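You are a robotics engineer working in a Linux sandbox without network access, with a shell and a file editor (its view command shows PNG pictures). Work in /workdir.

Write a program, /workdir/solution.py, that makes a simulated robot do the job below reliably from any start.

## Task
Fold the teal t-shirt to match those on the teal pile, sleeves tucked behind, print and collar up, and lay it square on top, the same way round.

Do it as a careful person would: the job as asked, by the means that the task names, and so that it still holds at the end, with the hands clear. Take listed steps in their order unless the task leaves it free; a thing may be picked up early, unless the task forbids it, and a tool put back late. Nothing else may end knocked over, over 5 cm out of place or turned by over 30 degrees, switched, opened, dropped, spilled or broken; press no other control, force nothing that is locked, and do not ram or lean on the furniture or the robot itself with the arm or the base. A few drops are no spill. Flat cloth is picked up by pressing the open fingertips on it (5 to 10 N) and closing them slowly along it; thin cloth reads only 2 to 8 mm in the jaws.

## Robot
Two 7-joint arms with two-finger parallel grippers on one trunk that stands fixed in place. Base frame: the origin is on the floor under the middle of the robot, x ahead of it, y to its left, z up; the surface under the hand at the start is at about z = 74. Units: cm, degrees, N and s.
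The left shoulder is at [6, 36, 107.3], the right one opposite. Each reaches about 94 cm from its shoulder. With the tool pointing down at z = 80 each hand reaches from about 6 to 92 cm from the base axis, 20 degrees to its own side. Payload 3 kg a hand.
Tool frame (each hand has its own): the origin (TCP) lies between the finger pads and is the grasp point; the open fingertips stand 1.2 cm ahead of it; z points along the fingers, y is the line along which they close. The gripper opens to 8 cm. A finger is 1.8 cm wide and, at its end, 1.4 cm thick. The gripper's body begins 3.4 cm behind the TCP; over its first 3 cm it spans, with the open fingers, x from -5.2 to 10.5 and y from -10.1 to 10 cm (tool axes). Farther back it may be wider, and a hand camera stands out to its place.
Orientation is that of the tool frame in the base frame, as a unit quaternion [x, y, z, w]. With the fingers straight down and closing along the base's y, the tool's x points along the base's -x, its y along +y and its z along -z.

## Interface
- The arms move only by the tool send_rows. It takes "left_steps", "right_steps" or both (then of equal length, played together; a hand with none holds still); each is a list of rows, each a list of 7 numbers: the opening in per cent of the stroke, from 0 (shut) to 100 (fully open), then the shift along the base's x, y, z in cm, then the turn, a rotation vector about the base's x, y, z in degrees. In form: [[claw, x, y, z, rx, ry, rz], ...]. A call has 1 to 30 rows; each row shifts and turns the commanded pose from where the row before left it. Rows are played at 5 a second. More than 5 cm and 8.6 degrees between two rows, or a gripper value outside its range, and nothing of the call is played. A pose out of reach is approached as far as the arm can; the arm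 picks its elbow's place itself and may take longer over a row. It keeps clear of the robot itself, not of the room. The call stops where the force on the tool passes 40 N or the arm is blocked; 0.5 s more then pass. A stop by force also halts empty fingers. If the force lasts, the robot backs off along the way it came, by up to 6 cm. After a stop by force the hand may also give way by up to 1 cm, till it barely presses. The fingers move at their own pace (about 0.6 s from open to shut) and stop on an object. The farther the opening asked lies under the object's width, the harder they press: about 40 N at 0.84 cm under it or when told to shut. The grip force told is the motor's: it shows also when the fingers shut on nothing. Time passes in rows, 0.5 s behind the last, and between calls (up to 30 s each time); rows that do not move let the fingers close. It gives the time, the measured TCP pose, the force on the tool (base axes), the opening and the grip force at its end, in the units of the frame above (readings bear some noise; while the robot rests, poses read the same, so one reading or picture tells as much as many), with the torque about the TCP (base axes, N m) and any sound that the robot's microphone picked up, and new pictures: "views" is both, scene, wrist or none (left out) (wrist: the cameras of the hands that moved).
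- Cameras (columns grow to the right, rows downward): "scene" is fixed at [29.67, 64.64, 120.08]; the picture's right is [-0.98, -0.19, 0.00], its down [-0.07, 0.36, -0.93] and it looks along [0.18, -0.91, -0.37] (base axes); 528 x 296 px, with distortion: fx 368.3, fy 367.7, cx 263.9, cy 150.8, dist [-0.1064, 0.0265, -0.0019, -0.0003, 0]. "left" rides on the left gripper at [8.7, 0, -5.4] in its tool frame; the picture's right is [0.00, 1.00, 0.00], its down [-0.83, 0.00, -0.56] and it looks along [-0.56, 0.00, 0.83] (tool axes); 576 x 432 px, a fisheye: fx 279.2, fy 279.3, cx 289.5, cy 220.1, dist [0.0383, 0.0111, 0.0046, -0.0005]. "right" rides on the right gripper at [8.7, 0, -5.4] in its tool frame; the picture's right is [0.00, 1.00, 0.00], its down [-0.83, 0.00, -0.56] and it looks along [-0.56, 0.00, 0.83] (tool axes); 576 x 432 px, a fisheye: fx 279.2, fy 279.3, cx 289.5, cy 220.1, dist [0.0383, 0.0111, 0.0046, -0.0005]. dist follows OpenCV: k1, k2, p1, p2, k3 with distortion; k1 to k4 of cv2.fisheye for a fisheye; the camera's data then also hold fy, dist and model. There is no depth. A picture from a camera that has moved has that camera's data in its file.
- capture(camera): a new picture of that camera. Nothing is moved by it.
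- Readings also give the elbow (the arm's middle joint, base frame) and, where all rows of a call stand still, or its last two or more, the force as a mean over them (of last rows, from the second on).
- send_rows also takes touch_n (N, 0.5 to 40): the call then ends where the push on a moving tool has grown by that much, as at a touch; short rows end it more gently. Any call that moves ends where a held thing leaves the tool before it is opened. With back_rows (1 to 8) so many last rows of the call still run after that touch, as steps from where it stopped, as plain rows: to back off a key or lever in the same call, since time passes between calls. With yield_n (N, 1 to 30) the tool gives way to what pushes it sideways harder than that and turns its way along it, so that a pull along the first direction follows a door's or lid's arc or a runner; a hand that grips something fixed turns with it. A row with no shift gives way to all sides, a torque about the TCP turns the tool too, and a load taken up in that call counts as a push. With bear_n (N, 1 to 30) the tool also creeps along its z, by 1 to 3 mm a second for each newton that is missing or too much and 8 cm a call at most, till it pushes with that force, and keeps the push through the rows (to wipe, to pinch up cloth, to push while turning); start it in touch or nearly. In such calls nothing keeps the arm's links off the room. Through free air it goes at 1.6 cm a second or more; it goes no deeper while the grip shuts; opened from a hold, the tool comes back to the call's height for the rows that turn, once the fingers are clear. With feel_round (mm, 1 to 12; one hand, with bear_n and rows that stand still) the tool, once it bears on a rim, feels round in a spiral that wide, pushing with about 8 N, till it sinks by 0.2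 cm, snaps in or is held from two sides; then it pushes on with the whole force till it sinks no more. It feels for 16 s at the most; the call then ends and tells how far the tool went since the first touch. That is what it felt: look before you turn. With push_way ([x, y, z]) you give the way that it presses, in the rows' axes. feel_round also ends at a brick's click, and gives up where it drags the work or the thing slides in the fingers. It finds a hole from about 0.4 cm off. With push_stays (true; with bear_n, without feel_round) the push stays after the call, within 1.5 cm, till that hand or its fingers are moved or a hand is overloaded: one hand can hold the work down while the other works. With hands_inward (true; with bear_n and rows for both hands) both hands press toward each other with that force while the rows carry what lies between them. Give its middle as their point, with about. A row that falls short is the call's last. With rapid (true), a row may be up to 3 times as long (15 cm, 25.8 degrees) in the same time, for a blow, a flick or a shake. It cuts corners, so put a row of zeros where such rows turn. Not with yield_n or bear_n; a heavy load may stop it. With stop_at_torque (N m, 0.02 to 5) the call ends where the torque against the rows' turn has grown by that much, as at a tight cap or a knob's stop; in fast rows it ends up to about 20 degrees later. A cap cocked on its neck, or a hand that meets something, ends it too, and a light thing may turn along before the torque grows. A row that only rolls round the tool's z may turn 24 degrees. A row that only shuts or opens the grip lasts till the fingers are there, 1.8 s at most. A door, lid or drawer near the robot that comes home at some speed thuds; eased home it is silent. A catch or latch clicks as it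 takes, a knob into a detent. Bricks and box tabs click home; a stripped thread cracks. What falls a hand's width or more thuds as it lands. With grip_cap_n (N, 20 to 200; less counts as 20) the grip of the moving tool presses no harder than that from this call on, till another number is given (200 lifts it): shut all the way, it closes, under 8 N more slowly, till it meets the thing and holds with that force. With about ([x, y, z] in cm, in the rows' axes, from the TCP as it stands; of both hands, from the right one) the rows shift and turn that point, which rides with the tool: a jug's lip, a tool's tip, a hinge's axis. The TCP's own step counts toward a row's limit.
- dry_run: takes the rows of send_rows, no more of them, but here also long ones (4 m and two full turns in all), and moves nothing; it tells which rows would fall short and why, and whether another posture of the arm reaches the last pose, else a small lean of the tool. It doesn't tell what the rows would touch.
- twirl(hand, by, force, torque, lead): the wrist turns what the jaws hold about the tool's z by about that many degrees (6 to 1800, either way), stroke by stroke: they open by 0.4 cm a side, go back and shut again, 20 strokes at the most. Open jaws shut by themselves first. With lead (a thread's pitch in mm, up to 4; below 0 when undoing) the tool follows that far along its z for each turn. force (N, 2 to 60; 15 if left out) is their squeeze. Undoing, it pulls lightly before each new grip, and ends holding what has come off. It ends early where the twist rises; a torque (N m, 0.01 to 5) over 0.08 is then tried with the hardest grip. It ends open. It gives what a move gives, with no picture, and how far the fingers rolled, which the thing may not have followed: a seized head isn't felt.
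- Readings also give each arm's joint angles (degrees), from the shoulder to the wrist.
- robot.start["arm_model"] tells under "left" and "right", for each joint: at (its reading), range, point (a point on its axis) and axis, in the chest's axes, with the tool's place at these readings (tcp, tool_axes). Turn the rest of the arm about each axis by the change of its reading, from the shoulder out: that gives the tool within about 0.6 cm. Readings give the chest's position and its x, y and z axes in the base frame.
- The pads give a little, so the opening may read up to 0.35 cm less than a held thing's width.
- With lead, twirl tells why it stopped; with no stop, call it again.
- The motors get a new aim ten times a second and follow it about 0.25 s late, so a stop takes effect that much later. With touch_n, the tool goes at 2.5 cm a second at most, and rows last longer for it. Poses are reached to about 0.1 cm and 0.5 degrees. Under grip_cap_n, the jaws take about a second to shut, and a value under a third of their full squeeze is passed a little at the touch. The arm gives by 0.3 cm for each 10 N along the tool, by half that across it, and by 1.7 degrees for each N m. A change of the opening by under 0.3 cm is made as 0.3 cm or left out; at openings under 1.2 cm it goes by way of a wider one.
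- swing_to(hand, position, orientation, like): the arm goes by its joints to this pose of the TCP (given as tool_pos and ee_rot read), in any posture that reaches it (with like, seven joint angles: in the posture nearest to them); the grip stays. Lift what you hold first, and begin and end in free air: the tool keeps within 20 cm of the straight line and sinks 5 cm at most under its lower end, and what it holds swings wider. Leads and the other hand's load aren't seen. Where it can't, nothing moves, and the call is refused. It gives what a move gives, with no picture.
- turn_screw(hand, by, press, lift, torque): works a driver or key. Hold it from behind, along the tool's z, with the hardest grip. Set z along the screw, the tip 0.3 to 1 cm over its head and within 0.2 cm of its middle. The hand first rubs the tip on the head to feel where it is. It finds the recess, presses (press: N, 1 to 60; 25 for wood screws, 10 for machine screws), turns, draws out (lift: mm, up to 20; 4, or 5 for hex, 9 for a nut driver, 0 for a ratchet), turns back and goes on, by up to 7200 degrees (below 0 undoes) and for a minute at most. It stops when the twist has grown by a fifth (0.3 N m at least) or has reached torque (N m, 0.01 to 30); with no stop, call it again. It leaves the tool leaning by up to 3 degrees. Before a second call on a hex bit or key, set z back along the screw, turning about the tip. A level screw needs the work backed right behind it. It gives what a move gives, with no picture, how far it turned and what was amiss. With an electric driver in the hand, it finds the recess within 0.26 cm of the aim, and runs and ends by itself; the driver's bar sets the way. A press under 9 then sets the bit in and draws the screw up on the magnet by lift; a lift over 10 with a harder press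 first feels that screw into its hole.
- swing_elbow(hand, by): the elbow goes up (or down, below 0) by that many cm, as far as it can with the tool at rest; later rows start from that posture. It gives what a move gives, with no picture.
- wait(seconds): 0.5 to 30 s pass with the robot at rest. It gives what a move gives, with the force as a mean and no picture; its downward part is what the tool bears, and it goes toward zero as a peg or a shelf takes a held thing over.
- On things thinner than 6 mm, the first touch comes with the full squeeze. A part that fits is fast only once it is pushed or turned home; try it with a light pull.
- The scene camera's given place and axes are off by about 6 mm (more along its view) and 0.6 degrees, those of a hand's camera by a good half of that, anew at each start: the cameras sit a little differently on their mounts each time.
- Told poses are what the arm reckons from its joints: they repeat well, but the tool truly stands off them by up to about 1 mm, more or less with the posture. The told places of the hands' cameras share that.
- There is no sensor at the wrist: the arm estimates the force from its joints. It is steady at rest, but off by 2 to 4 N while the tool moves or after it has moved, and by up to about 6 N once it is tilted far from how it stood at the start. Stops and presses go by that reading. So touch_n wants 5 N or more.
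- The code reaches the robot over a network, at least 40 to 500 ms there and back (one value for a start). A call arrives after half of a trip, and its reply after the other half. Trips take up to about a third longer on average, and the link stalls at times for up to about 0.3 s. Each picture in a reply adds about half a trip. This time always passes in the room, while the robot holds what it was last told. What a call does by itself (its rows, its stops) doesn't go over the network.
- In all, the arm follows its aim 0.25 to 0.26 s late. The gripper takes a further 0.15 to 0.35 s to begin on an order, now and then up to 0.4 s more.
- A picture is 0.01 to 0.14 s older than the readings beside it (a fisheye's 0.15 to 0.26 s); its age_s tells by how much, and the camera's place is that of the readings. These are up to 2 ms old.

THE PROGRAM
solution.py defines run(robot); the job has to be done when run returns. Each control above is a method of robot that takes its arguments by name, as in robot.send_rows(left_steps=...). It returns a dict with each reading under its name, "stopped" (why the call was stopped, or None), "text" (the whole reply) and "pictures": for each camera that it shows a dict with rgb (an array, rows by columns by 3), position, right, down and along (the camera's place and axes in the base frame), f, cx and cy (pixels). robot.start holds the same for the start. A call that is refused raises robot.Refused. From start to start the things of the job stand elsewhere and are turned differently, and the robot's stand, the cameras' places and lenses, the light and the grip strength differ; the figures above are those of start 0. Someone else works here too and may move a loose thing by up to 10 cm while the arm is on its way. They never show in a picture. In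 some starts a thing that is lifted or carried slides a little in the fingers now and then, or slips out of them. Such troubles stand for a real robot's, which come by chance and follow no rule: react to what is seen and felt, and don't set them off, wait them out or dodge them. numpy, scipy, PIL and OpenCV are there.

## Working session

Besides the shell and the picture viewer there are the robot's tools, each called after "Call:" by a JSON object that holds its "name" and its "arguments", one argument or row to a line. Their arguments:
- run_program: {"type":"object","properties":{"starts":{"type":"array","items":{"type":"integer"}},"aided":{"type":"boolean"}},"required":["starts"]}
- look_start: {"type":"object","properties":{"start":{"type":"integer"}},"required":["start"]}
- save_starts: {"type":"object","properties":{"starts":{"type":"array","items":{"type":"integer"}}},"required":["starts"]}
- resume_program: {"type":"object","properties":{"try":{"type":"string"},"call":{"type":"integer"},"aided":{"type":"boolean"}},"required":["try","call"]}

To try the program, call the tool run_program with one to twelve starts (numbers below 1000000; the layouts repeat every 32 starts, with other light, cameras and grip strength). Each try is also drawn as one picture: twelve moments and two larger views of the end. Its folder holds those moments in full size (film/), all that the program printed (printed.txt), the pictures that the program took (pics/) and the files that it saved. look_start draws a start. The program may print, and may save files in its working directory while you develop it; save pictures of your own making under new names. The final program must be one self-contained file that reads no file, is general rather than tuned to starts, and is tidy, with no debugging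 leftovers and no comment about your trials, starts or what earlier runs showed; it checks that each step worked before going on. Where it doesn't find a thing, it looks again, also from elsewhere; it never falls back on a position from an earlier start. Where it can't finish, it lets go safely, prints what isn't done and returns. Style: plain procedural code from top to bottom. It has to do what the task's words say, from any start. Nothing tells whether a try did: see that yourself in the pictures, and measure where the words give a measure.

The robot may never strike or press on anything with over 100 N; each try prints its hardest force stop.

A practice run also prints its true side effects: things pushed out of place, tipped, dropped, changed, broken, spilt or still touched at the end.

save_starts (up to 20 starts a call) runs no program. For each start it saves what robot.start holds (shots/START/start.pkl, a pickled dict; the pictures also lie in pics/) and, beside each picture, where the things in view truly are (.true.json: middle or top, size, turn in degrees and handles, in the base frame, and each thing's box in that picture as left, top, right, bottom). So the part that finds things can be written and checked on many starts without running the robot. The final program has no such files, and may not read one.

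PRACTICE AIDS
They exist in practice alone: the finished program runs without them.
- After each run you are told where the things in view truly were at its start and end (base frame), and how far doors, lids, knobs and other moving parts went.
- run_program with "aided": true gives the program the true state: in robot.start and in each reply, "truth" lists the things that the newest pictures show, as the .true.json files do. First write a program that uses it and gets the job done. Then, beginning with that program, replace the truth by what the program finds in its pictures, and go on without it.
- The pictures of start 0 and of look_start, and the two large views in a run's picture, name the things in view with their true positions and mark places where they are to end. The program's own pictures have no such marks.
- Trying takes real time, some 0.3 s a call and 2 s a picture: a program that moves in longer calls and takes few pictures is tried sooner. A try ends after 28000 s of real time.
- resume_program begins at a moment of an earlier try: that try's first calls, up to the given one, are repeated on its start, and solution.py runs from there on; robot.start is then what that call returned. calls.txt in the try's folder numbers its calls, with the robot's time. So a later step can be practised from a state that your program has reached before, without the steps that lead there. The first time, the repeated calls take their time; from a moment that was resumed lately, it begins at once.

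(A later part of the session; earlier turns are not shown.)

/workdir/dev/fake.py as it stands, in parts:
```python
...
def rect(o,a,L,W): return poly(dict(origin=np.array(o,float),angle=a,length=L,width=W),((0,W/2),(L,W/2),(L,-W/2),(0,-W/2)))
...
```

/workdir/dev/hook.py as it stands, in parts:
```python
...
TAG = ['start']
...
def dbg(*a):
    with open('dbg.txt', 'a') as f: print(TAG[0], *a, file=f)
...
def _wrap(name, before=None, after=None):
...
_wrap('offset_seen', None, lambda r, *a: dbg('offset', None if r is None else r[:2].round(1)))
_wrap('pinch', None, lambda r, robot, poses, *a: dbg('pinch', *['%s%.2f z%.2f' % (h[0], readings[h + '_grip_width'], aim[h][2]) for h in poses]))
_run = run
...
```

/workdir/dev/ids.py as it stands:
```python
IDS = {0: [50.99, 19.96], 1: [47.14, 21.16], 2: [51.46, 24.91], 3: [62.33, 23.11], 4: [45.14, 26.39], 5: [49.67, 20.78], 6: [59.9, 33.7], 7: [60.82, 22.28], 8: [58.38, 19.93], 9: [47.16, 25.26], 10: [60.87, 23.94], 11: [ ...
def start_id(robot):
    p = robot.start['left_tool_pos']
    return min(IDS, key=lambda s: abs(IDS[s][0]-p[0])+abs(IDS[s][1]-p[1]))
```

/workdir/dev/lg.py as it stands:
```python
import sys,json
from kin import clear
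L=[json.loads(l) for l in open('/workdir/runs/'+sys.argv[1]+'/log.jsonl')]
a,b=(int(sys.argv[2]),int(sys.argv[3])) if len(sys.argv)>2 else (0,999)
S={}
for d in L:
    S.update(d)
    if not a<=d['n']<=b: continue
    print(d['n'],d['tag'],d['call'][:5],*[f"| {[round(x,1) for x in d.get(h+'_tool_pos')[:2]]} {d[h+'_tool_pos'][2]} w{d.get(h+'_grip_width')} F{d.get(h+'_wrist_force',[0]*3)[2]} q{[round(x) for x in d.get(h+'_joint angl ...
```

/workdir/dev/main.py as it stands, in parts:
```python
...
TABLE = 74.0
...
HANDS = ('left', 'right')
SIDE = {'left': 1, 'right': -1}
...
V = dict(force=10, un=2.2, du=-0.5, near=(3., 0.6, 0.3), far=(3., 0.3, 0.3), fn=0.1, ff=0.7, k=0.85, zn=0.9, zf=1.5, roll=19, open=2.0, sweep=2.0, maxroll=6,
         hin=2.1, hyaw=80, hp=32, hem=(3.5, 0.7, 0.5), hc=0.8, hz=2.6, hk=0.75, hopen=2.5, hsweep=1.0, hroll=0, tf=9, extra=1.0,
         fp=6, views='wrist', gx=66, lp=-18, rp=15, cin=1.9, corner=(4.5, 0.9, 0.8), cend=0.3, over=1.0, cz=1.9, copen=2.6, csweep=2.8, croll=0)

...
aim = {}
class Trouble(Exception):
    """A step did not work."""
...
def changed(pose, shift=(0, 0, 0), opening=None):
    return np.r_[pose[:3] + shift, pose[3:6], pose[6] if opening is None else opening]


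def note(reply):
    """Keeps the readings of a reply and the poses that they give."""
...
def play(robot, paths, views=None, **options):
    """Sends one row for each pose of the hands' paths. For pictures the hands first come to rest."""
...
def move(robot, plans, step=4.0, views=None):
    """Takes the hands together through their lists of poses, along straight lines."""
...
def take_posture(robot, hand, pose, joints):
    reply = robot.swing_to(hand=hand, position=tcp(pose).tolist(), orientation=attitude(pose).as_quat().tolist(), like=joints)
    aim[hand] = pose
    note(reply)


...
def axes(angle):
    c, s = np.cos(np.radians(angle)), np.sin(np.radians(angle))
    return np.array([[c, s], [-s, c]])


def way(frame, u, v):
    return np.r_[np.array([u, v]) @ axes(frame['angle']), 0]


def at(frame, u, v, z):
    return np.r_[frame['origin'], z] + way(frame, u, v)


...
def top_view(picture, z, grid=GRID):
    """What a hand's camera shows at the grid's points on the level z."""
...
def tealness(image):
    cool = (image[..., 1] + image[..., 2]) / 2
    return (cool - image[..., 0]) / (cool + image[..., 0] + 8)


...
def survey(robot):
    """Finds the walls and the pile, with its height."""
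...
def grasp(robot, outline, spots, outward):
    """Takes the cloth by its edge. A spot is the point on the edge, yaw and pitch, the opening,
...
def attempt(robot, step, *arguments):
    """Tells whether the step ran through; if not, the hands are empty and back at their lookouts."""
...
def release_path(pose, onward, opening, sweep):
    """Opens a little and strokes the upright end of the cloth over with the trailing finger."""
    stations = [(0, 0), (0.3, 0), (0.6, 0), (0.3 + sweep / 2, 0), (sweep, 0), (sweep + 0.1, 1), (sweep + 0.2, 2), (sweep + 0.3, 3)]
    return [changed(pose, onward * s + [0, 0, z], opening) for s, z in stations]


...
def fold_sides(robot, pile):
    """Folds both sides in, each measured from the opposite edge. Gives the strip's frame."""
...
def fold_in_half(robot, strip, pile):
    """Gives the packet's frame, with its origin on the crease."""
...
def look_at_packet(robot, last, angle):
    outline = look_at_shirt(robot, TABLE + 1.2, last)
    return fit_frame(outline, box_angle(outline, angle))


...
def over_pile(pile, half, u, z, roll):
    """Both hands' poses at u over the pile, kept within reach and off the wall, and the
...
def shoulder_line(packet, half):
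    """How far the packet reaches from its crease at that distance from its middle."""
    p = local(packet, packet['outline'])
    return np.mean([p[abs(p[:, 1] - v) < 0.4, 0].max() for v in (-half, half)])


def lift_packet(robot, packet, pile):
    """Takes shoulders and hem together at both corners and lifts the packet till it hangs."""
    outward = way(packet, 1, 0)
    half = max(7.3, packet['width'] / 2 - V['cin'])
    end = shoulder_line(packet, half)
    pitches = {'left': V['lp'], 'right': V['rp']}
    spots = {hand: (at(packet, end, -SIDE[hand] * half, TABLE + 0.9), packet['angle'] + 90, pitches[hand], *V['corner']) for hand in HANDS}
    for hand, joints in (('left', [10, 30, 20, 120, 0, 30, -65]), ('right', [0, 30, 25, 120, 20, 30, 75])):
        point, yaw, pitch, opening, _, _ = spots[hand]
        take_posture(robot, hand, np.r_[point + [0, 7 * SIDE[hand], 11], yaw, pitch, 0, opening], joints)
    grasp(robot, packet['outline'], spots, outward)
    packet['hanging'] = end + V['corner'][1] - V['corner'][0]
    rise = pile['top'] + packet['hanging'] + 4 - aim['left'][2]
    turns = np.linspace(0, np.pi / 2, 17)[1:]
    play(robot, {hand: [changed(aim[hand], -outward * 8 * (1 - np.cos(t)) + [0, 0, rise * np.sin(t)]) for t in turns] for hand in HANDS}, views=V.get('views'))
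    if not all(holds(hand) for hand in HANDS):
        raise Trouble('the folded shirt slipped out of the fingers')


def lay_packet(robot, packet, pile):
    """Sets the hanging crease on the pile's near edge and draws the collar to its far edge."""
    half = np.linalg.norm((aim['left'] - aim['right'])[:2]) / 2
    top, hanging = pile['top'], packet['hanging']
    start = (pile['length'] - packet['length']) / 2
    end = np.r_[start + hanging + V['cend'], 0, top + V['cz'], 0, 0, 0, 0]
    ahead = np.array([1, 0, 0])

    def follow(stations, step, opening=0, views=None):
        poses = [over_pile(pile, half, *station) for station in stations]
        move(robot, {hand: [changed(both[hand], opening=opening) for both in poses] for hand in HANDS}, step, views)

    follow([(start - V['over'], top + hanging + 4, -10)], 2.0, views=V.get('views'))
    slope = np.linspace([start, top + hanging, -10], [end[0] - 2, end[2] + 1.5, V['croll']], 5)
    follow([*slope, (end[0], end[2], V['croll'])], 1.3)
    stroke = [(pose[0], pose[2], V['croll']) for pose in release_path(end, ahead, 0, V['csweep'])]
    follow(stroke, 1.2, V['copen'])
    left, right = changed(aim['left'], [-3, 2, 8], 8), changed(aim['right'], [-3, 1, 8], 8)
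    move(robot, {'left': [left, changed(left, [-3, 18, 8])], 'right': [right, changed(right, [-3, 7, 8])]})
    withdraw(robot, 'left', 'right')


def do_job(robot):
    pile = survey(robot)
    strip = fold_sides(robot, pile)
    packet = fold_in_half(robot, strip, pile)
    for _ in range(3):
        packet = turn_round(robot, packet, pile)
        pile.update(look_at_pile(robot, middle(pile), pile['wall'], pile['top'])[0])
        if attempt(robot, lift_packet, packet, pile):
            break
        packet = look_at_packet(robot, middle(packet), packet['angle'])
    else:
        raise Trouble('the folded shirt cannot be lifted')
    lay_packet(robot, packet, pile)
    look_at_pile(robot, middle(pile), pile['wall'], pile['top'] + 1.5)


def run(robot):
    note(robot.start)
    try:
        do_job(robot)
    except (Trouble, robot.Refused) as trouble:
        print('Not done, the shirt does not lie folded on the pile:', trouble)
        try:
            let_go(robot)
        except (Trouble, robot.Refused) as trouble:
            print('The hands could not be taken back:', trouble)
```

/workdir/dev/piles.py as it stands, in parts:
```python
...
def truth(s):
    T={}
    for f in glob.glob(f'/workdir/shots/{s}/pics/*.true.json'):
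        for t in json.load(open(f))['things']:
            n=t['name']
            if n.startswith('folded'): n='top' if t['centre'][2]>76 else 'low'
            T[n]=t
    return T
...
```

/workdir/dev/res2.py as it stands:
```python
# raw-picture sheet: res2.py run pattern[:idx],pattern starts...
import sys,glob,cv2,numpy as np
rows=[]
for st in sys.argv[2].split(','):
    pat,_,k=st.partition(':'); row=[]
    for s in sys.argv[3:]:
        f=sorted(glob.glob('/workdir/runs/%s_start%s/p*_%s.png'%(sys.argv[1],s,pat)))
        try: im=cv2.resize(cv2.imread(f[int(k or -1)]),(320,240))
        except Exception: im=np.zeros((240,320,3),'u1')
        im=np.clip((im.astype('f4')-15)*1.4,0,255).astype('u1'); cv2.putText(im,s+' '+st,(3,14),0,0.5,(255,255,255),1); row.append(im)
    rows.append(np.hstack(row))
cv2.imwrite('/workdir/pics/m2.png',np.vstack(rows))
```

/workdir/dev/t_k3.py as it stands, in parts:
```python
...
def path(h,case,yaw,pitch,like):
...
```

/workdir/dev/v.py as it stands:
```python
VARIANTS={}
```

```bash
cd /workdir/dev; python res.py 014 twist,lay 4 12 0 8 1 5; python res2.py 014 lift_left:0,lift_right:0,lift_left:1,lift_right:1 4 12 0 8 1 5; for s in 4 12 0 8 1 5; do echo == $s; grep -E "^(half|twist|lift)" ../runs/014_start$s/dbg.txt; done
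```

```text
== 4
half offset [-0.2  0.8]
half offset [-0.6  0. ]
half pinch l0.38 z74.72 r0.53 z74.75
half frame ori=[56.9  9.7] ang=-18.2 wid=18.5 len=21.0
twist frame ori=[75.9 -2.1] ang=-178.0 wid=18.6 len=22.0
twist frame ori=[ 41.8 -31.6] ang=-16.4 wid=17.8 len=21.5
lift offset [-0.3  0.8]
lift offset [-0.2 -0.4]
lift pinch l0.38 z74.86 r0.38 z74.74
== 12
half offset [ 0.8 -0.2]
half offset [0.8 0.2]
half pinch l0.39 z74.76 r0.77 z74.72
half frame ori=[45.8  3.4] ang=4.1 wid=18.6 len=21.5
twist frame ori=[73.4 -6.1] ang=-178.8 wid=18.5 len=21.8
twist frame ori=[ 33.7 -41.9] ang=11.1 wid=17.6 len=21.1
lift offset [1.  1.3]
lift offset [ 1.  -0.3]
lift pinch l0.36 z74.76 r0.44 z74.84
== 0
half offset [-0.4  0.2]
half offset [-0.3 -0.2]
half pinch l0.32 z74.75 r0.36 z74.77
half frame ori=[50.9  1.2] ang=10.5 wid=18.3 len=21.6
twist frame ori=[76.5 -5.2] ang=-176.9 wid=18.4 len=22.6
twist frame ori=[ 37.6 -50.5] ang=17.9 wid=17.7 len=21.2
lift offset [0.2 0.3]
lift offset [ 0.  -0.6]
lift pinch l0.78 z74.76 r0.52 z74.77
== 8
half offset [-1.  -0.4]
half offset [-0.6 -0.6]
half pinch l0.28 z74.83 r0.62 z74.83
half frame ori=[50.5  2.2] ang=-10.8 wid=19.2 len=20.9
twist frame ori=[75.8 -3.2] ang=-178.8 wid=18.8 len=22.1
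twist frame ori=[ 33.1 -32.5] ang=-25.1 wid=17.8 len=21.4
lift offset [ 0.6 -0.6]
lift offset [-0.3 -0.9]
lift pinch l0.87 z74.88 r0.50 z74.73
== 1
half offset [-0.2  0. ]
half offset [-0.6 -0.2]
half pinch l0.51 z74.76 r0.32 z74.77
half frame ori=[50.7  3.2] ang=-9.5 wid=18.8 len=22.4
twist frame ori=[75.8 -5.9] ang=-177.0 wid=19.5 len=23.1
twist frame ori=[ 40.8 -45.1] ang=25.1 wid=17.7 len=21.3
lift offset [0.2 0.8]
lift offset [ 0.2 -0.3]
lift pinch l0.28 z74.64 r0.43 z74.78
== 5
half offset [-0.4 -0.2]
half offset [-0.2 -0.3]
half pinch l0.61 z74.70 r0.54 z74.72
half frame ori=[52.4  2.1] ang=16.4 wid=18.2 len=21.7
twist frame ori=[75.6 -0.5] ang=-175.2 wid=18.8 len=22.3
twist frame ori=[ 30.1 -33.4] ang=-2.1 wid=17.5 len=21.0
lift offset [0.2 0.9]
lift offset [ 0.4 -0.9]
lift pinch l0.51 z74.82 r0.65 z74.90
```

View /workdir/pics/m.png

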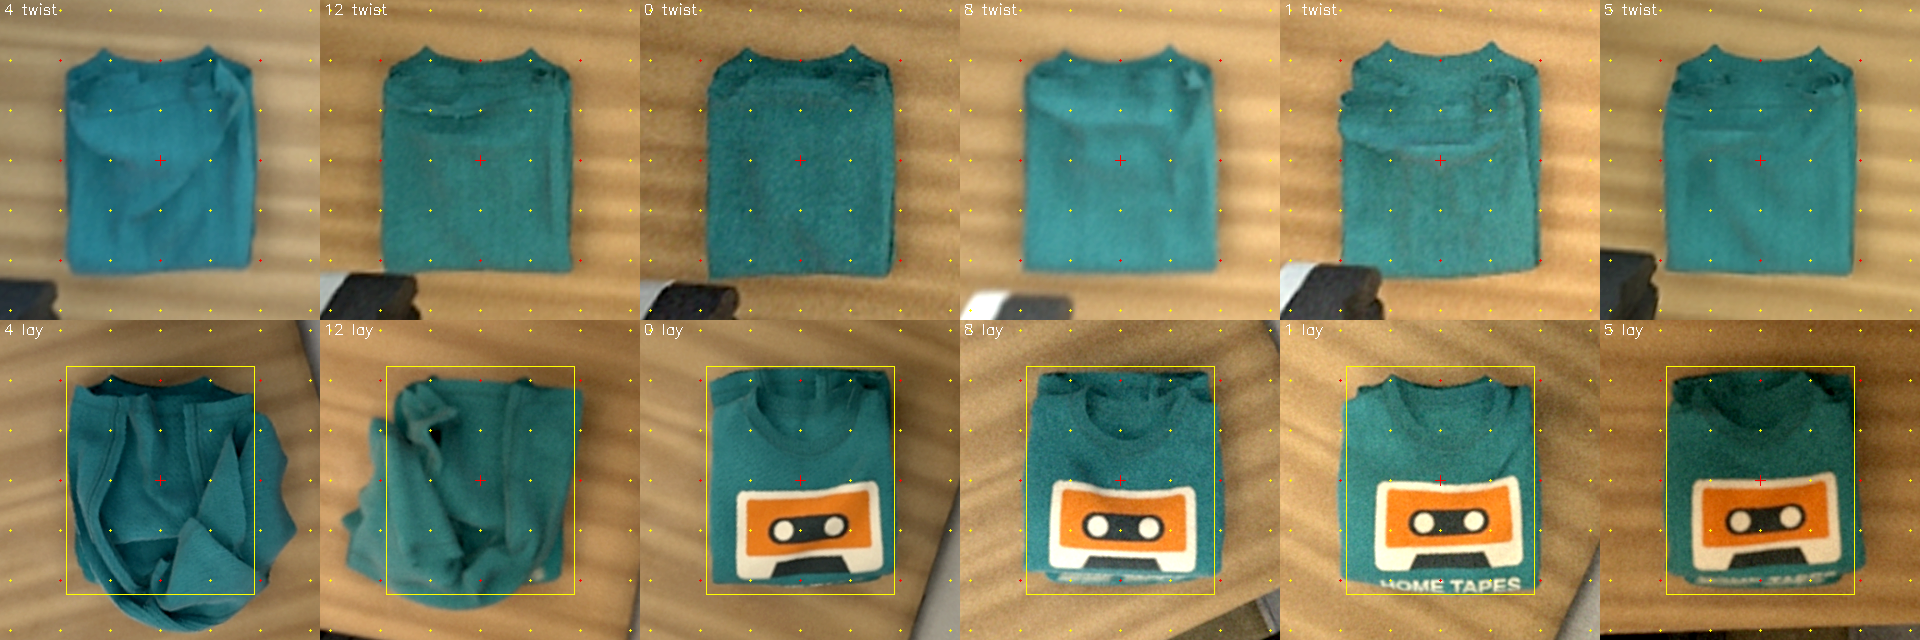

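View /workdir/pics/m2.png

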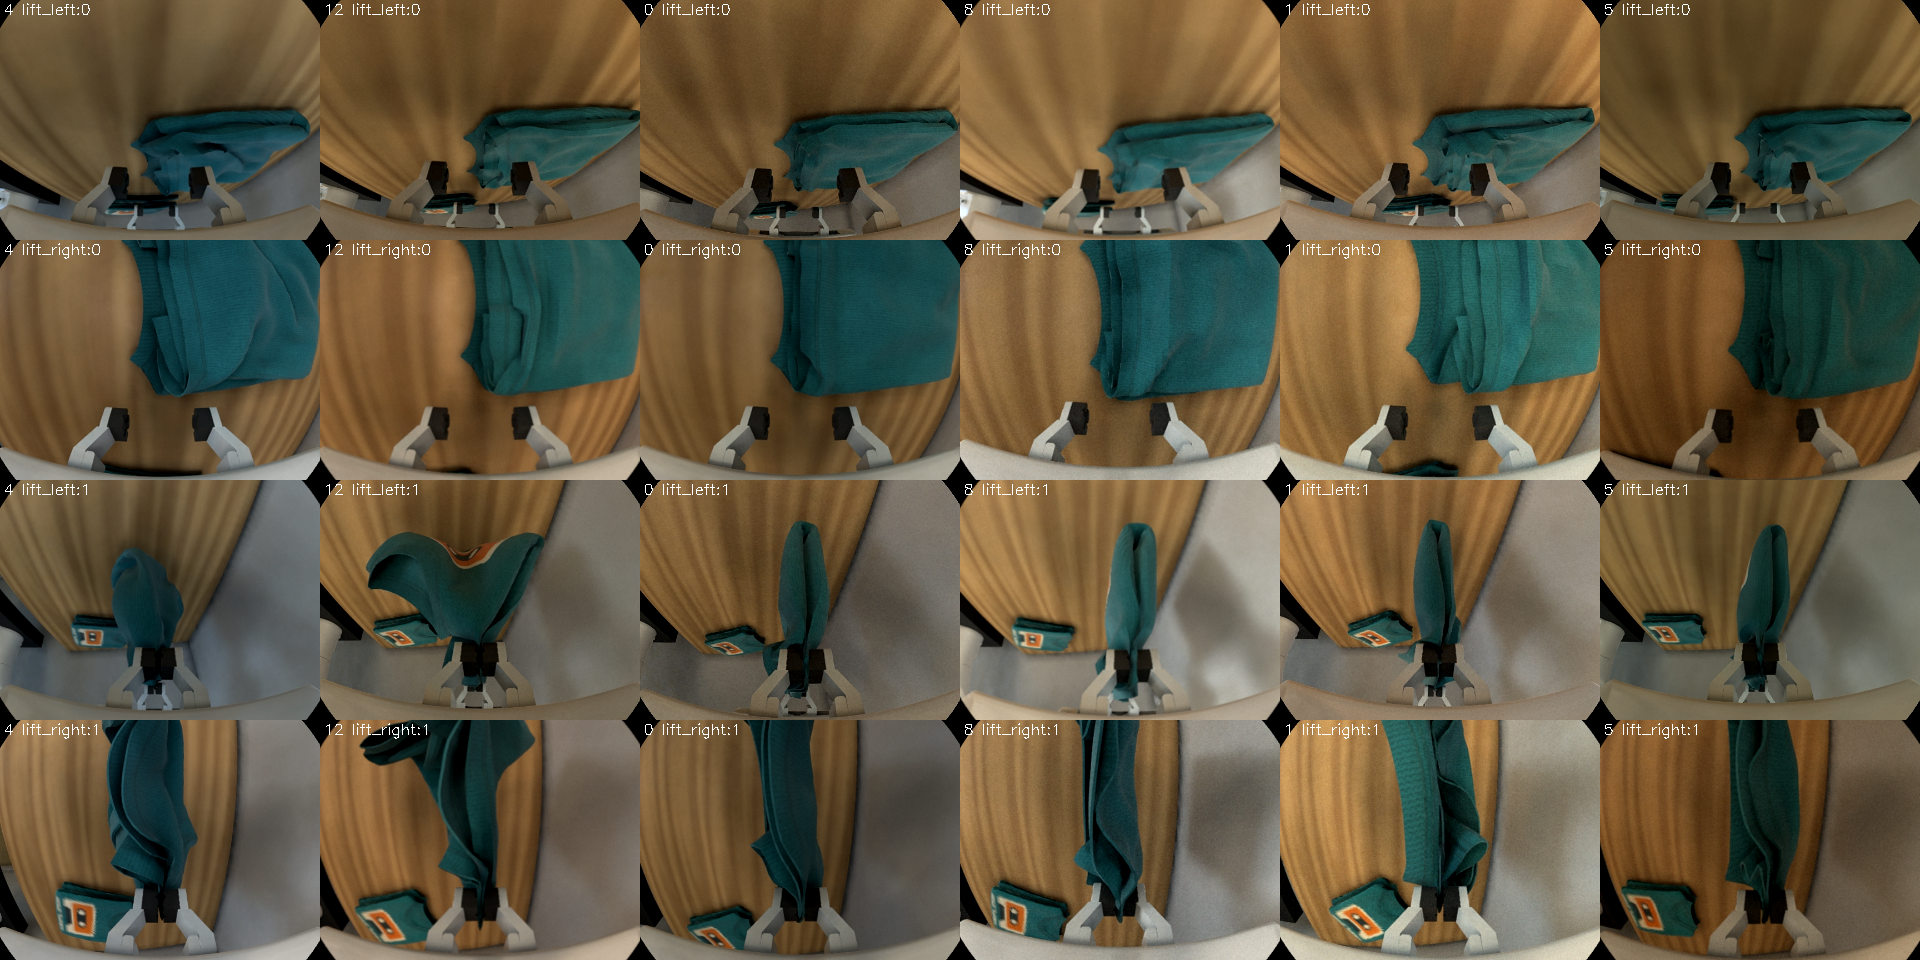

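```bash
cd /workdir/dev; cat vis.py; python lg.py 014_start4 | grep -E "lift|lay" | cut -c1-260; ls ../runs/014_start4; ls ../runs/014_start4/film; sed -n 1,200p ../runs/014_start4/calls.txt | tail -22 | cut -c1-150
```

```text
import json,cv2,numpy as np
def load(f):
    f=f[:-4] if f.endswith('.png') else f
    p=json.load(open(f+'.json')); p={k:(np.array(v) if isinstance(v,list) else v) for k,v in p.items()}
    p['rgb']=cv2.imread(f+'.png')[:,:,::-1].copy(); return p
def project(p,P):
    d=np.asarray(P,float)-p['position']
    x,y,z=d@p['right'],d@p['down'],d@p['along']
    k=p['dist']
    if p['model']=='fisheye':
        r=np.hypot(x,y)+1e-9; t=np.arctan2(r,z); t2=t*t
        s=t*(1+t2*(k[0]+t2*(k[1]+t2*(k[2]+t2*k[3]))))/r
        a,b=x*s,y*s
    else:
        x,y=x/z,y/z; r2=x*x+y*y; s=1+k[0]*r2+k[1]*r2*r2
        a=x*s+2*k[2]*x*y+k[3]*(r2+2*x*x); b=y*s+k[2]*(r2+2*y*y)+2*k[3]*x*y
    return p['cx']+p['f']*a,p['cy']+p['fy']*b
def ortho(p,z,c,ang,hu,hv,res=0.1,grid=True):
    """image up = +u, image left=+v"""
    u=np.arange(hu,-hu,-res); v=np.arange(hv,-hv,-res)
    V,U=np.meshgrid(v,u); a=np.radians(ang)
    P=np.stack([c[0]+U*np.cos(a)-V*np.sin(a),c[1]+U*np.sin(a)+V*np.cos(a),np.full_like(U,z)],-1)
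    mx,my=project(p,P)
    im=cv2.remap(p['rgb'],mx.astype('f4'),my.astype('f4'),cv2.INTER_CUBIC)[:,:,::-1]
    im=(255*(im/255.)**0.7).astype(np.uint8).copy()
    if grid:
        for a in range(-40,41,5):
            for b in range(-40,41,5):
                cv2.circle(im,(int((hv-b)/res),int((hu-a)/res)),1,(0,255,255) if (a%10 or b%10) else (0,0,255),-1)
        cv2.drawMarker(im,(int(hv/res),int(hu/res)),(0,0,255),cv2.MARKER_CROSS,10)
    return im
39 lift swing | [54.9,12.0] 87.07 w7.97 F-1.0 q[-8,19,31,133,17,24,-81] | [58.5,-34.6] 109.2 w8.0 F0.1 q[4,9,-3,101,1,92,1] 34.4 5 8 ymin -49 
40 lift swing | [54.9,11.9] 87.07 w7.97 F-0.9 q[-7,19,31,133,17,24,-81] | [55.4,-17.5] 87.07 w8.0 F-0.7 q[10,15,9,134,25,29,85] 16.0 5 5 ymin -49 
41 lift send_ | [55.5,6.3] 80.22 w4.47 F-0.4 q[6,32,24,130,9,7,-71] | [56.1,-11.6] 80.39 w4.5 F0.2 q[13,27,14,131,26,12,88] 6.6 5 5 ymin -49 
42 lift send_ | [55.9,5.2] 76.78 w4.5 F0.2 q[10,37,20,126,7,4,-70] | [56.4,-10.3] 76.76 w4.5 F0.6 q[14,34,14,128,26,8,88] 4.2 5 5 ymin -49 
43 lift send_ | [57.9,5.2] 75.98 w0.38 F9.8 q[11,40,18,124,6,1,-69] | [58.5,-10.2] 75.88 w0.38 F8.9 q[14,37,14,125,26,4,87] 3.9 5 5 ymin -49 
44 lift send_ | [65.9,5.5] 99.91 w0.33 F-0.6 q[4,20,23,110,7,35,-67] | [66.4,-10.0] 99.79 w0.35 F-0.3 q[19,17,3,111,16,39,100] 5.0 8 8 ymin -49 
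45 lay send_ | [43.1,-23.8] 100.42 w0.33 F-1.2 q[27,34,34,89,2,59,-54] | [38.6,-38.7] 100.48 w0.33 F-0.8 q[-1,-30,-11,157,12,61,89] 5.0 8 8 ymin -51 
46 lay send_ | [60.6,-28.5] 81.0 w0.33 F-0.1 q[28,77,36,51,4,41,-77] | [56.2,-43.7] 81.22 w0.33 F1.5 q[4,22,-12,135,23,25,78] 6.1 8 8 ymin -50 
47 lay send_ | [63.5,-29.4] 83.79 w2.62 F0.2 q[29,76,34,49,4,34,-74] | [59.2,-44.5] 84.21 w2.62 F-1.6 q[8,22,-17,129,16,31,85] 5.9 8 8 ymin -50 
48 lay send_ | [57.6,-9.5] 99.88 w8.0 F-1.1 q[-13,33,56,112,18,25,-86] | [53.4,-36.6] 100.15 w8.0 F0.8 q[16,-8,-17,139,0,49,106] 17.6 8 8 ymin -49 
49 lay swing | [46.3,12.0] 120.18 w8.0 F0.8 q[11,-8,16,106,9,95,25] | [53.3,-36.6] 100.2 w8.0 F0.2 q[16,-8,-17,139,0,49,106] 26.3 8 5 ymin -49 
50 lay swing | [46.3,12.0] 120.18 w8.0 F0.8 q[11,-8,16,106,9,95,25] | [46.3,-32.0] 117.11 w8.0 F0.6 q[5,-18,0,121,1,92,5] 23.3 5 5 ymin -49 
51 lay send_ | [46.3,12.0] 120.17 w8.0 F0.4 q[11,-8,16,106,9,95,25] | [58.6,-34.6] 110.71 w8.0 F-1.2 q[4,9,-2,99,0,94,1] 24.6 8 5 ymin -49 
calls.txt
dbg.txt
film
film.png
log.jsonl
p001_start_left.json
p001_start_left.png
p001_start_right.json
p001_start_right.png
p002_start_right.json
p002_start_right.png
p003_start_right.json
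p003_start_right.png
p005_start_left.json
p005_start_left.png
p006_side1_left.json
p006_side1_left.png
p006_side1_right.json
p006_side1_right.png
p011_side1_left.json
p011_side1_left.png
p012_side2_left.json
p012_side2_left.png
p012_side2_right.json
p012_side2_right.png
p017_side2_left.json
p017_side2_left.png
p020_half_left.json
p020_half_left.png
p020_half_right.json
p020_half_right.png
p029_half_left.json
p029_half_left.png
p037_twist_left.json
p037_twist_left.png
p038_twist_right.json
p038_twist_right.png
p041_lift_left.json
p041_lift_left.png
p041_lift_right.json
p041_lift_right.png
p044_lift_left.json
p044_lift_left.png
p044_lift_right.json
p044_lift_right.png
p045_lay_left.json
p045_lay_left.png
p045_lay_right.json
p045_lay_right.png
p051_lay_right.json
p051_lay_right.png
pics
printed.txt
solution.py
truth.txt
watchdog.txt
00_0s.png
01_12s.png
02_24s.png
03_47s.png
04_60s.png
05_73s.png
06_89s.png
07_103s.png
08_117s.png
09_141s.png
10_160s.png
11_175s.png
30 103.0 s send_rows
31 107.2 s swing_to
32 109.0 s send_rows
33 111.2 s send_rows
34 116.9 s send_rows
35 118.8 s send_rows
36 121.5 s swing_to
37 124.0 s send_rows
38 126.5 s send_rows
39 130.3 s swing_to
40 133.3 s swing_to
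41 135.5 s send_rows
42 137.5 s send_rows
43 141.2 s send_rows
44 145.9 s send_rows
45 151.7 s send_rows
46 157.6 s send_rows
47 160.2 s send_rows
48 163.4 s send_rows
49 167.9 s swing_to
50 172.1 s swing_to
51 174.4 s send_rows
```

```bash
cd /workdir/dev; cat piles.py | head -30; cat fake.py; head -c 1500 ../shots/0/pics/*left.true.json
```

```text
import json,glob,numpy as np
def truth(s):
    T={}
    for f in glob.glob(f'/workdir/shots/{s}/pics/*.true.json'):
        for t in json.load(open(f))['things']:
            n=t['name']
            if n.startswith('folded'): n='top' if t['centre'][2]>76 else 'low'
            T[n]=t
    return T
if __name__=='__main__':
  for s in range(16):
    T=truth(s); t=T['top']; c=np.array(t['centre'][:2]); a=np.radians(t['yaw']+90)
    u=np.array([np.cos(a),np.sin(a)]); v=np.array([-u[1],u[0]])
    d=[np.linalg.norm(c+u*k+v*7.5-[6,36]) for k in (10.5,0,-10)]
    sh=T['teal band t-shirt']
    print(s,c,t['yaw']+90,np.round(d),'near-right',(c-10*u-7.5*v).round(),'shirt',sh['centre'][:2],sh['neck'][:2],[ (k,x['centre'][:2]) for k,x in T.items() if k not in('top','low','teal band t-shirt')])
import sys,json,glob
from sim import *
import main as M
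from t_k3 import cl
class Fake:
    class Refused(Exception): pass
    def __init__(s):
        s.q={h:track(h,[8,-12,4,115,0,92,12],M.LOOKOUT[h],30)[0] for h in M.HANDS}; s.rec={}; s.tag='x'
    def rd(s):
        d={}
        for h in M.HANDS:
            T=frames(h,s.q[h])[7]; d[h+'_tool_pos']=T[:3,3]; d[h+'_ee_rot']=Rot.from_matrix(T[:3,:3]).as_quat(); d[h+'_grip_width']=0.5
        a,hh,y=cl(s.q['left'],s.q['right']); m=[(np.minimum(s.q[h]-LIM[:,0],LIM[:,1]-s.q[h])+[0,0,0,15,0,0,0]) for h in M.HANDS]
        s.rec.setdefault(s.tag,[]).append([a,hh,y-s.wall,m[0].min(),m[1].min(),m[0].argmin()+1,m[1].argmin()+1,min(abs(s.q[h][5]) for h in M.HANDS),max(s.err,0)]); s.err=0
        d['pictures']={'left':0,'right':0}; return d
    err=0
    def send_rows(s,**k):
        n=len(k.get('left_steps') or k['right_steps']); cur={}
        for h in M.HANDS:
            T=frames(h,s.q[h])[7]; cur[h]=[T[:3,3],Rot.from_matrix(T[:3,:3])]
        for i in range(n):
            for h in M.HANDS:
                if h+'_steps' not in k: continue
                r=np.array(k[h+'_steps'][i]); assert np.linalg.norm(r[1:4])<5 and np.linalg.norm(r[4:])<8.6,(s.tag,r)
                c=cur[h]; c[0]=c[0]+r[1:4]; c[1]=Rot.from_rotvec(r[4:],degrees=True)*c[1]
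                P=np.r_[c[0]+c[1].apply([0,0,1.2]),(c[1]*M.DOWN.inv()).as_euler('ZYX',degrees=True),0]
                s.q[h],e=track(h,s.q[h],P,6); s.err=max(s.err,e)
            if i%2: s.rd()
        return s.rd()
    def swing_to(s,hand,position,orientation,like):
        R=Rot.from_quat(orientation); P=np.r_[position+R.apply([0,0,1.2]),(R*M.DOWN.inv()).as_euler('ZYX',degrees=True),0]
        s.q[hand],s.err=track(hand,like,P,40,np.array(like,float)); return s.rd()
def poly(f,pts):
    e=np.linspace(0,1,120)[:,None]; c=[M.at(f,*p,0)[:2] for p in pts]
    f['outline']=np.vstack([p+(q-p)*e for p,q in zip(c,c[1:]+c[:1])]).astype('f4'); return f
def rect(o,a,L,W): return poly(dict(origin=np.array(o,float),angle=a,length=L,width=W),((0,W/2),(L,W/2),(L,-W/2),(0,-W/2)))
M.offset_seen=lambda *a:np.zeros(3)
LAY={0:((29.4,-1.6),8.3,(47.7,-47.4,18,-64)),1:((34.4,7),-6.5,(50.7,-40.5,25,-59.3)),4:((37.1,18),-17.4,(51.9,-34.7,-16,-54.2)),5:((33.5,-2.5),14.4,(40.5,-34.1,-2,-59.3)),
8:((31.5,5.5),-10,(42.8,-37,-24,-59)),10:((31.2,11.5),-12.3,(38.8,-37,4,-59.2)),12:((25.6,4.5),1.7,(43.9,-39.9,11,-59.3)),13:((29.9,.9),-.7,(52,-49.9,10,-64.3)),
9:((27.7,-1.6),-1,(39.2,-33.1,7,-59.3)),6:((25.7,6.3),-1.7,(52.2,-35.4,6,-54.2)),2:((32,5.4),-8.8,(44,-42.3,-7,-59.3)),3:((31.4,.7),14.6,(43.5,-38.2,-13,-59.3))}
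def go(k,stages):
    o,a,(px,py,pa,wall)=LAY[k]; r=Fake(); r.wall=wall; M.aim.clear(); M.note(r.rd())
    pile=rect(np.array([px,py])-10.7*M.axes(pa)[0],pa,21.5,18); pile.update(top=78.2,back=89 if k in(4,13) else 84,wall=wall)
    f=dict(origin=np.array(o),angle=a,length=44)
    try:
        for side in (1,-1):
            r.tag='side%d'%side; far,near=M.HANDS[::side]
            if 's' in stages: M.fold_side(r,poly(f,((0,0),(1,1),(1,0))),side,side*9.2,{near:(2.2,side*16.4),far:(34,side*25)})
        r.tag='half'
        if 'h' in stages: M.fold_hem(r,rect(o,a,43.5,18.3),pile)
        goal=np.array([M.V['gx'],max(-6,py+32)]); r.tag='twist'
        if 't' in stages: M.turn_packet(r,rect(M.at(f,21,0,0)[:2],a,21.7,18.5),goal)
        if 'l' in stages:
            p=rect(goal+[10,0],-180,21.7,18.6); M.shoulder_line=lambda *a:20.
            r.tag='look'; M.move(r,{'right':[np.r_[px+6,max(py,wall+13),108,0,22,0,8]]}); r.tag='lift'; M.lift_packet(r,p,pile); r.tag='lay'; M.lay_packet(r,p,pile)
    except M.Trouble as e: print(e)
    out='%2d'%k
    if M.V.get('ts') and k in M.V['ts']: out+='\n'+'\n'.join(' '.join('%.0f'%x[0] for x in v) for v in r.rec.values())+'\n'
    for t,v in r.rec.items():
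        if t in('x','look'): continue
        v=np.array(v); i,j=v[:,3].argmin(),v[:,4].argmin()
        out+=' |%s a%.1f@%d%% h%.1f w%.0f L%d:%.0f R%d:%.0f s%.0f%s'%(t,v[:,0].min(),100*v[:,0].argmin()/len(v),v[:,1].min(),v[:,2].min(),v[i,5],v[i,3],v[j,6],v[j,4],v[:,7].min(),' ERR%.1f'%v[:,8].max() if v[:,8].max()>.2 else '')
    if M.V.get('short'): return '%2d:'%k+'/'.join('%.1f'%np.min(np.array(v)[:,0]) for t,v in r.rec.items() if t!='x')+' w%.0f'%min(np.min(np.array(v)[:,2]) for v in r.rec.values())+' m%.0f'%min(np.min(np.array(v)[:,3:5]) for v in r.rec.values())
    if 'l' in stages: out+=' miss %.1f'%M.over_pile(pile,7.3,16.7,80,0)['miss']
    return out
if __name__=='__main__':
    from multiprocessing import Pool
    for v in sys.argv[2:] or ['{}']:
        M.V.update(eval(v)); print(v)
        print(('  ' if M.V.get('short') else '\n').join(Pool(2).starmap(go,[(k,sys.argv[1]) for k in LAY])))
{"time_s": 0.0, "things": [{"name": "teal band t-shirt", "centre": [52.3, 1.8, 74.2], "corners": [[27.0, 14.9, 74.2], [31.8, -18.1, 74.2], [67.4, -21.5, 74.3], [60.0, 28.5, 74.3]], "top_z": 74.8, "own_corners": [[31.8, -18.1, 74.2], [27.0, 14.9, 74.2], [60.0, 28.5, 74.3], [67.4, -21.5, 74.3]], "lies_open": 1.0, "neck": [72.4, 4.8, 74.2], "box": [-6, -72, 357, 259]}, {"name": "folded teal t-shirt", "centre": [47.7, -47.4, 77.1], "size": [18.9, 22.9, 2.1], "yaw": -72.0, "tilt": 0, "foot_top_z": [76.1, 78.2], "box": [-51, 102, 0, 202]}, {"name": "cleaning caddy", "centre": [45.5, 44.0, 75.3], "size": [20.0, 34.7, 2.6], "yaw": -90.0, "tilt": 0, "foot_top_z": [74.0, 76.6], "box": [356, -69, 600, 212]}, {"name": "folded teal t-shirt", "centre": [48.6, -46.3, 75.0], "size": [18.9, 22.9, 2.1], "yaw": -74.0, "tilt": 0, "foot_top_z": [73.8, 76.2], "box": [-51, 77, 15, 200]}]}
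```

```bash
cd /workdir/dev; cat > t_m.py <<'E'
import numpy as np, main as M
from piles import truth
from fake import rect
for s in range(16):
    t=truth(s)['top']; c=np.array(t['centre'][:2]); a=t['yaw']+90
    p=rect(c-10.7*M.axes(a)[0],a,21.5,18); p.update(top=78.2,wall=-64 if c[1]<-44 else -59 if c[1]<-36 else -54.2)
    o=[M.over_pile(p,7.3,u,80,0) for u in (17.2,20)]
    print(s,c,round(a),[ (round(q['miss'],1),q['left'][3:6].round().tolist(),q['right'][3:6].round().tolist()) for q in o])
E
python t_m.py; python res.py 014 lay 13 3; python res2.py 014 lay_left:0,lay_right:0 13 3 0 1 5 8; cp ../pics/m.png ../pics/m3.png
```

```text
0 [ 47.7 -47.4] 18 [(np.float64(0.0), [-72.0, -28.0, 0.0], [-72.0, 8.0, 0.0]), (np.float64(0.0), [-72.0, -32.0, 0.0], [-72.0, 11.0, 0.0])]
1 [ 50.7 -40.5] 25 [(np.float64(0.0), [-65.0, -18.0, 0.0], [-65.0, 15.0, 0.0]), (np.float64(0.0), [-65.0, -18.0, 0.0], [-65.0, 15.0, 0.0])]
2 [ 44.  -42.3] -7 [(np.float64(0.0), [-97.0, -33.0, 0.0], [-97.0, 0.0, 0.0]), (np.float64(0.0), [-97.0, -36.0, 0.0], [-97.0, 0.0, 0.0])]
3 [ 43.5 -38.2] -13 [(np.float64(0.0), [-103.0, -23.0, 0.0], [-103.0, 10.0, 0.0]), (np.float64(0.0), [-103.0, -25.0, 0.0], [-103.0, 8.0, 0.0])]
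4 [ 51.9 -34.7] -16 [(np.float64(0.0), [-106.0, -40.0, 0.0], [-106.0, 5.0, 0.0]), (np.float64(0.0), [-106.0, -40.0, 10.0], [-106.0, 3.0, 0.0])]
5 [ 40.5 -34.1] -2 [(np.float64(0.0), [-92.0, -22.0, 0.0], [-92.0, 11.0, 0.0]), (np.float64(0.0), [-92.0, -23.0, 0.0], [-92.0, 10.0, 0.0])]
6 [ 52.2 -35.4] 6 [(np.float64(0.0), [-84.0, -23.0, 0.0], [-84.0, 10.0, 0.0]), (np.float64(0.0), [-84.0, -22.0, 0.0], [-84.0, 11.0, 0.0])]
7 [ 43.4 -36.1] -9 [(np.float64(0.0), [-99.0, -18.0, 0.0], [-99.0, 15.0, 0.0]), (np.float64(0.0), [-99.0, -18.0, 0.0], [-99.0, 15.0, 0.0])]
8 [ 42.8 -37. ] -24 [(np.float64(0.0), [-114.0, -22.0, 0.0], [-114.0, 11.0, 0.0]), (np.float64(0.0), [-114.0, -40.0, 3.0], [-114.0, 8.0, 0.0])]
9 [ 39.2 -33.1] 7 [(np.float64(0.0), [-83.0, -18.0, 0.0], [-83.0, 15.0, 0.0]), (np.float64(0.0), [-83.0, -18.0, 0.0], [-83.0, 15.0, 0.0])]
10 [ 38.8 -37. ] 4 [(np.float64(0.0), [-86.0, -18.0, 0.0], [-86.0, 15.0, 0.0]), (np.float64(0.0), [-86.0, -18.0, 0.0], [-86.0, 15.0, 0.0])]
11 [ 43.8 -38. ] 8 [(np.float64(0.0), [-82.0, -18.0, 0.0], [-82.0, 15.0, 0.0]), (np.float64(0.0), [-82.0, -18.0, 0.0], [-82.0, 15.0, 0.0])]
12 [ 43.9 -39.9] 11 [(np.float64(0.0), [-79.0, -20.0, 0.0], [-79.0, 13.0, 0.0]), (np.float64(0.0), [-79.0, -19.0, 0.0], [-79.0, 14.0, 0.0])]
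13 [ 52.  -49.9] 10 [(np.float64(3.8), [-80.0, -40.0, 25.0], [-80.0, 0.0, 0.0]), (np.float64(5.2), [-80.0, -40.0, 25.0], [-80.0, 0.0, 0.0])]
14 [ 39.3 -38.9] 9 [(np.float64(0.0), [-81.0, -18.0, 0.0], [-81.0, 15.0, 0.0]), (np.float64(0.0), [-81.0, -18.0, 0.0], [-81.0, 15.0, 0.0])]
15 [ 44.1 -34.3] -9 [(np.float64(0.0), [-99.0, -25.0, 0.0], [-99.0, 8.0, 0.0]), (np.float64(0.0), [-99.0, -26.0, 0.0], [-99.0, 7.0, 0.0])]
```

View /workdir/pics/m3.png

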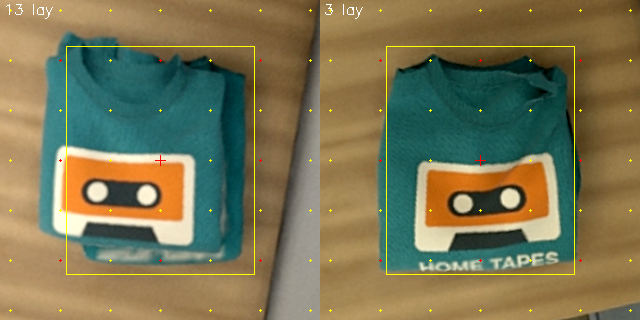

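View /workdir/pics/m2.png

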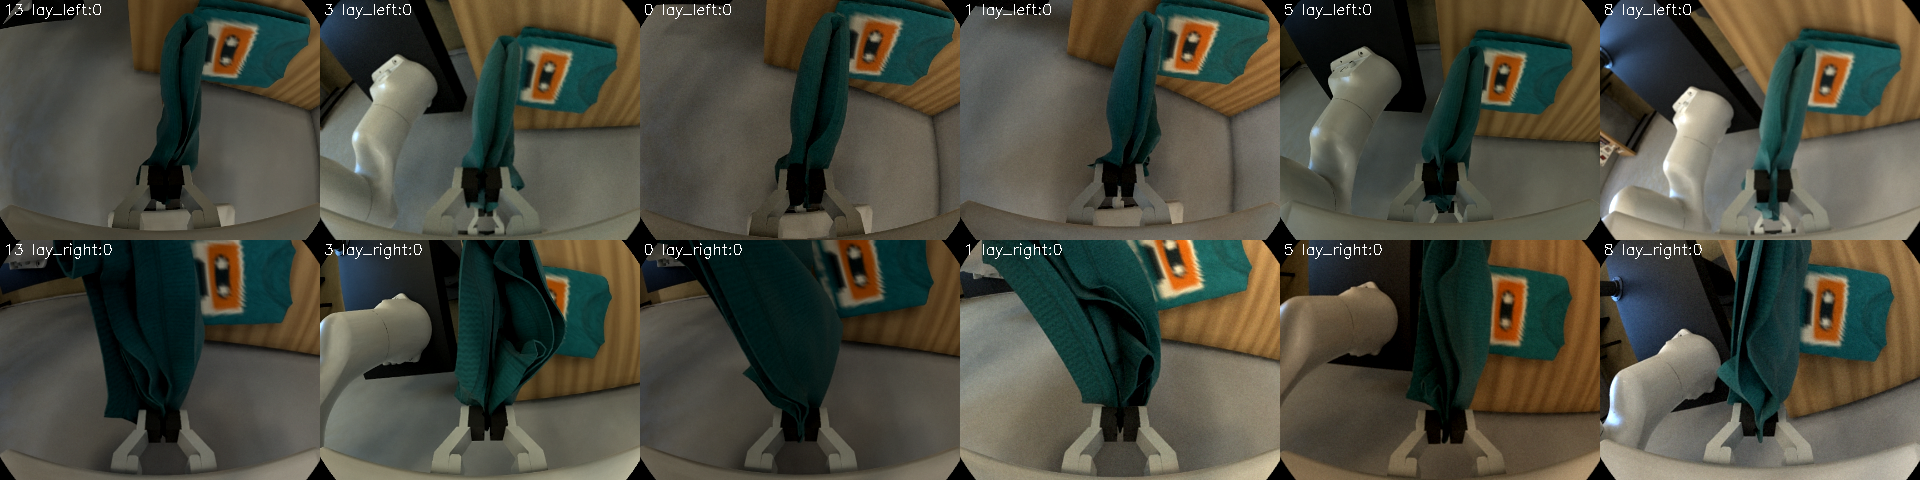

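```bash
cd /workdir/dev; python - <<'E'
s=open('main.py').read()
a=s.index("def lift_packet"); b=s.index("def lay_packet")
new='''def left_behind(picture, packet, end, v):
    """The share of the table at a lifted corner of the packet that cloth still covers."""
    patch = np.dstack(np.meshgrid(np.arange(end - 4, end, 0.2), np.arange(v - 2, v + 2, 0.2)))
    return np.mean(tealness(top_view(picture, TABLE + 0.5, packet['origin'] + patch @ axes(packet['angle']))) > 0.1)


def lift_packet(robot, packet, pile, corner):
    """Takes shoulders and hem together at both corners and lifts the packet till it hangs."""
    outward = way(packet, 1, 0)
    half = max(7.3, packet['width'] / 2 - V['cin'])
    end = shoulder_line(packet, half)
    pitches = {'left': V['lp'], 'right': V['rp']}
    spots = {hand: (at(packet, end, -SIDE[hand] * half, TABLE + 0.9), packet['angle'] + 90, pitches[hand], *corner) for hand in HANDS}
    for hand, joints in (('left', [10, 30, 20, 120, 0, 30, -65]), ('right', [0, 30, 25, 120, 20, 30, 75])):
        point, yaw, pitch, opening, _, _ = spots[hand]
        take_posture(robot, hand, np.r_[point + [0, 7 * SIDE[hand], 11], yaw, pitch, 0, opening], joints)
    grasp(robot, packet['outline'], spots, outward)
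    packet['hanging'] = end + corner[1] - corner[0]
    turns = np.linspace(0, np.pi / 2, 9)[1:]
    paths = {hand: [changed(aim[hand], -outward * 5 * (1 - np.cos(t)) + [0, 0, 7 * np.sin(t)]) for t in turns] for hand in HANDS}
    pictures = play(robot, paths, views='wrist')
    if max(left_behind(pictures[hand], packet, end, -SIDE[hand] * half) for hand in HANDS) > V['behind'] or not all(map(holds, HANDS)):
        play(robot, {hand: path[::-1] + release_path(path[0], outward, V['copen'], V['csweep']) for hand, path in paths.items()})
        raise Trouble('a layer of the shirt stayed on the table')
    rise = pile['top'] + packet['hanging'] + 4 - aim['left'][2]
    move(robot, {hand: [changed(aim[hand], -outward * 3 + [0, 0, rise])] for hand in HANDS}, 1.8, V.get('views'))
    if not all(map(holds, HANDS)):
        raise Trouble('the folded shirt slipped out of the fingers')


'''
s=s[:a]+new+s[b:]
s=s.replace("""    for _ in range(3):
        packet = turn_round""","""    for corner in V['corners']:
        packet = turn_round""").replace("attempt(robot, lift_packet, packet, pile)","attempt(robot, lift_packet, packet, pile, corner)")
s=s.replace("corner=(4.5, 0.9, 0.8)","behind=0.25, corners=((4.5, 0.9, 0.8), (4.5, 0.9, 1.4), (5.5, 1.2, 1.4))")
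s=s.replace("""def do_job(robot):
    pile = survey(robot)
    strip = fold_sides(robot, pile)
    packet = fold_in_half(robot, strip, pile)
""","""def put_on_pile(robot, packet, pile):
""").replace("""def run(robot):
    note(robot.start)
    try:
        do_job(robot)
""","""def run(robot):
    note(robot.start)
    try:
        pile = survey(robot)
        strip = fold_sides(robot, pile)
        packet = fold_in_half(robot, strip, pile)
        put_on_pile(robot, packet, pile)
""")
open('main.py','w').write(s)
h=open('hook.py').read()
h=h.replace("_wrap('pinch'","_wrap('left_behind', None, lambda r, *a: dbg('behind', round(r, 2)))\n_wrap('pinch'",1)
open('hook.py','w').write(h)
f=open('fake.py').read()
f=f.replace("M.lift_packet(r,p,pile)","M.lift_packet(r,p,pile,M.V['corners'][0])").replace("M.offset_seen=lambda","M.left_behind=lambda *a:0\nM.offset_seen=lambda")
open('fake.py','w').write(f)
E
cat > x1.py <<'E'
def EXPERIMENT(robot):
    note(robot.start)
    pile = survey(robot)
    TAG[0] = 'twist'
    packet = look_at_packet(robot, np.array([66, -4]), -180)
    put_on_pile(robot, packet, pile)
E
cat main.py ids.py v.py x1.py hook.py > ../solution.py; python fake.py l "dict(short=1)" "dict(short=1,corners=((4.5,.9,1.4),))"
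```

```text
dict(short=1)
 0:27.3/4.8/5.0 w1 m19   1:25.6/4.8/5.6 w3 m19   4:23.2/4.5/4.9 w3 m15   5:23.2/4.4/6.0 w6 m14   8:24.6/4.7/5.0 w3 m12  10:24.9/4.7/3.4 w3 m18  12:26.2/4.8/6.1 w3 m19  13:27.3/4.8/5.9 w1 m19   9:22.6/4.4/4.4 w7 m13   6:23.5/4.6/6.2 w3 m16   2:26.4/4.8/6.3 w3 m19   3:25.2/4.8/6.2 w3 m19
dict(short=1,corners=((4.5,.9,1.4),))
 0:27.3/4.5/5.2 w1 m19   1:25.6/4.5/5.7 w3 m19   4:23.2/4.0/4.6 w3 m14   5:23.2/3.9/5.6 w6 m14   8:24.6/4.3/4.9 w3 m10  10:24.9/4.3/3.7 w3 m18  12:26.2/4.5/6.0 w3 m19  13:27.3/4.5/5.9 w1 m19   9:22.6/3.8/4.7 w7 m12   6:23.5/4.1/5.7 w3 m16   2:26.4/4.5/5.9 w3 m19   3:25.2/4.5/5.8 w3 m19
```

Call:
{"name": "resume_program", "arguments": {
  "try": "014_start4",
  "call": 37,
  "aided": true
}}

```text
start 4: the program crashed; ended at 284 s after 64 calls; force stops 2, the hardest at 40 N; side effects: none; picture: runs/015_start4/film.png
truly, at the start (base frame, cm): teal band t-shirt middle [59.2, 11.0, 74.2], its own corners (two of the hem, then the upper outer ends) [[32.1, 2.1, 74.2], [42.1, 33.9, 74.2], [77.7, 31.7, 74.3], [62.6, -16.5, 74.3]], the middle of its top edge [78.5, 5.0, 74.2], 100% lying open; folded teal t-shirt middle [51.9, -34.7, 77.1], turned -106.0 degrees; folded teal t-shirt middle [52.9, -34.6, 75.0], turned -109.0 degrees; cleaning caddy middle [50.5, 54.0, 75.3], turned -90.0 degrees
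truly, at the end (base frame, cm): teal band t-shirt middle [64.5, -2.2, 75.2], its own corners (two of the hem, then the upper outer ends) [[53.3, 3.4, 74.3], [55.0, -7.7, 74.6], [62.8, 1.2, 74.7], [62.5, -6.3, 75.1]], the middle of its top edge [54.2, -2.8, 74.2], 27% lying open; folded teal t-shirt middle [51.9, -34.7, 77.1], turned -106.0 degrees; folded teal t-shirt middle [52.9, -34.6, 75.0], turned -109.0 degrees
Looking again: a layer of the shirt stayed on the table
Looking again: a layer of the shirt stayed on the table
Looking again: a layer of the shirt stayed on the table
Traceback (most recent call last):
  File "solution.py", line 690, in run
    (EXPERIMENT if 'EXPERIMENT' in globals() else _run)(Logged(robot))
    ~~~~~~~~~~~~~~~~~~~~~~~~~~~~~~~~~~~~~~~~~~~~~~~~~~~^^^^^^^^^^^^^^^
  File "solution.py", line 638, in EXPERIMENT
    put_on_pile(robot, packet, pile)
    ~~~~~~~~~~~^^^^^^^^^^^^^^^^^^^^^
  File "solution.py", line 610, in put_on_pile
    raise Trouble('the folded shirt cannot be lifted')
<run_path>.Trouble: the folded shirt cannot be lifted
```

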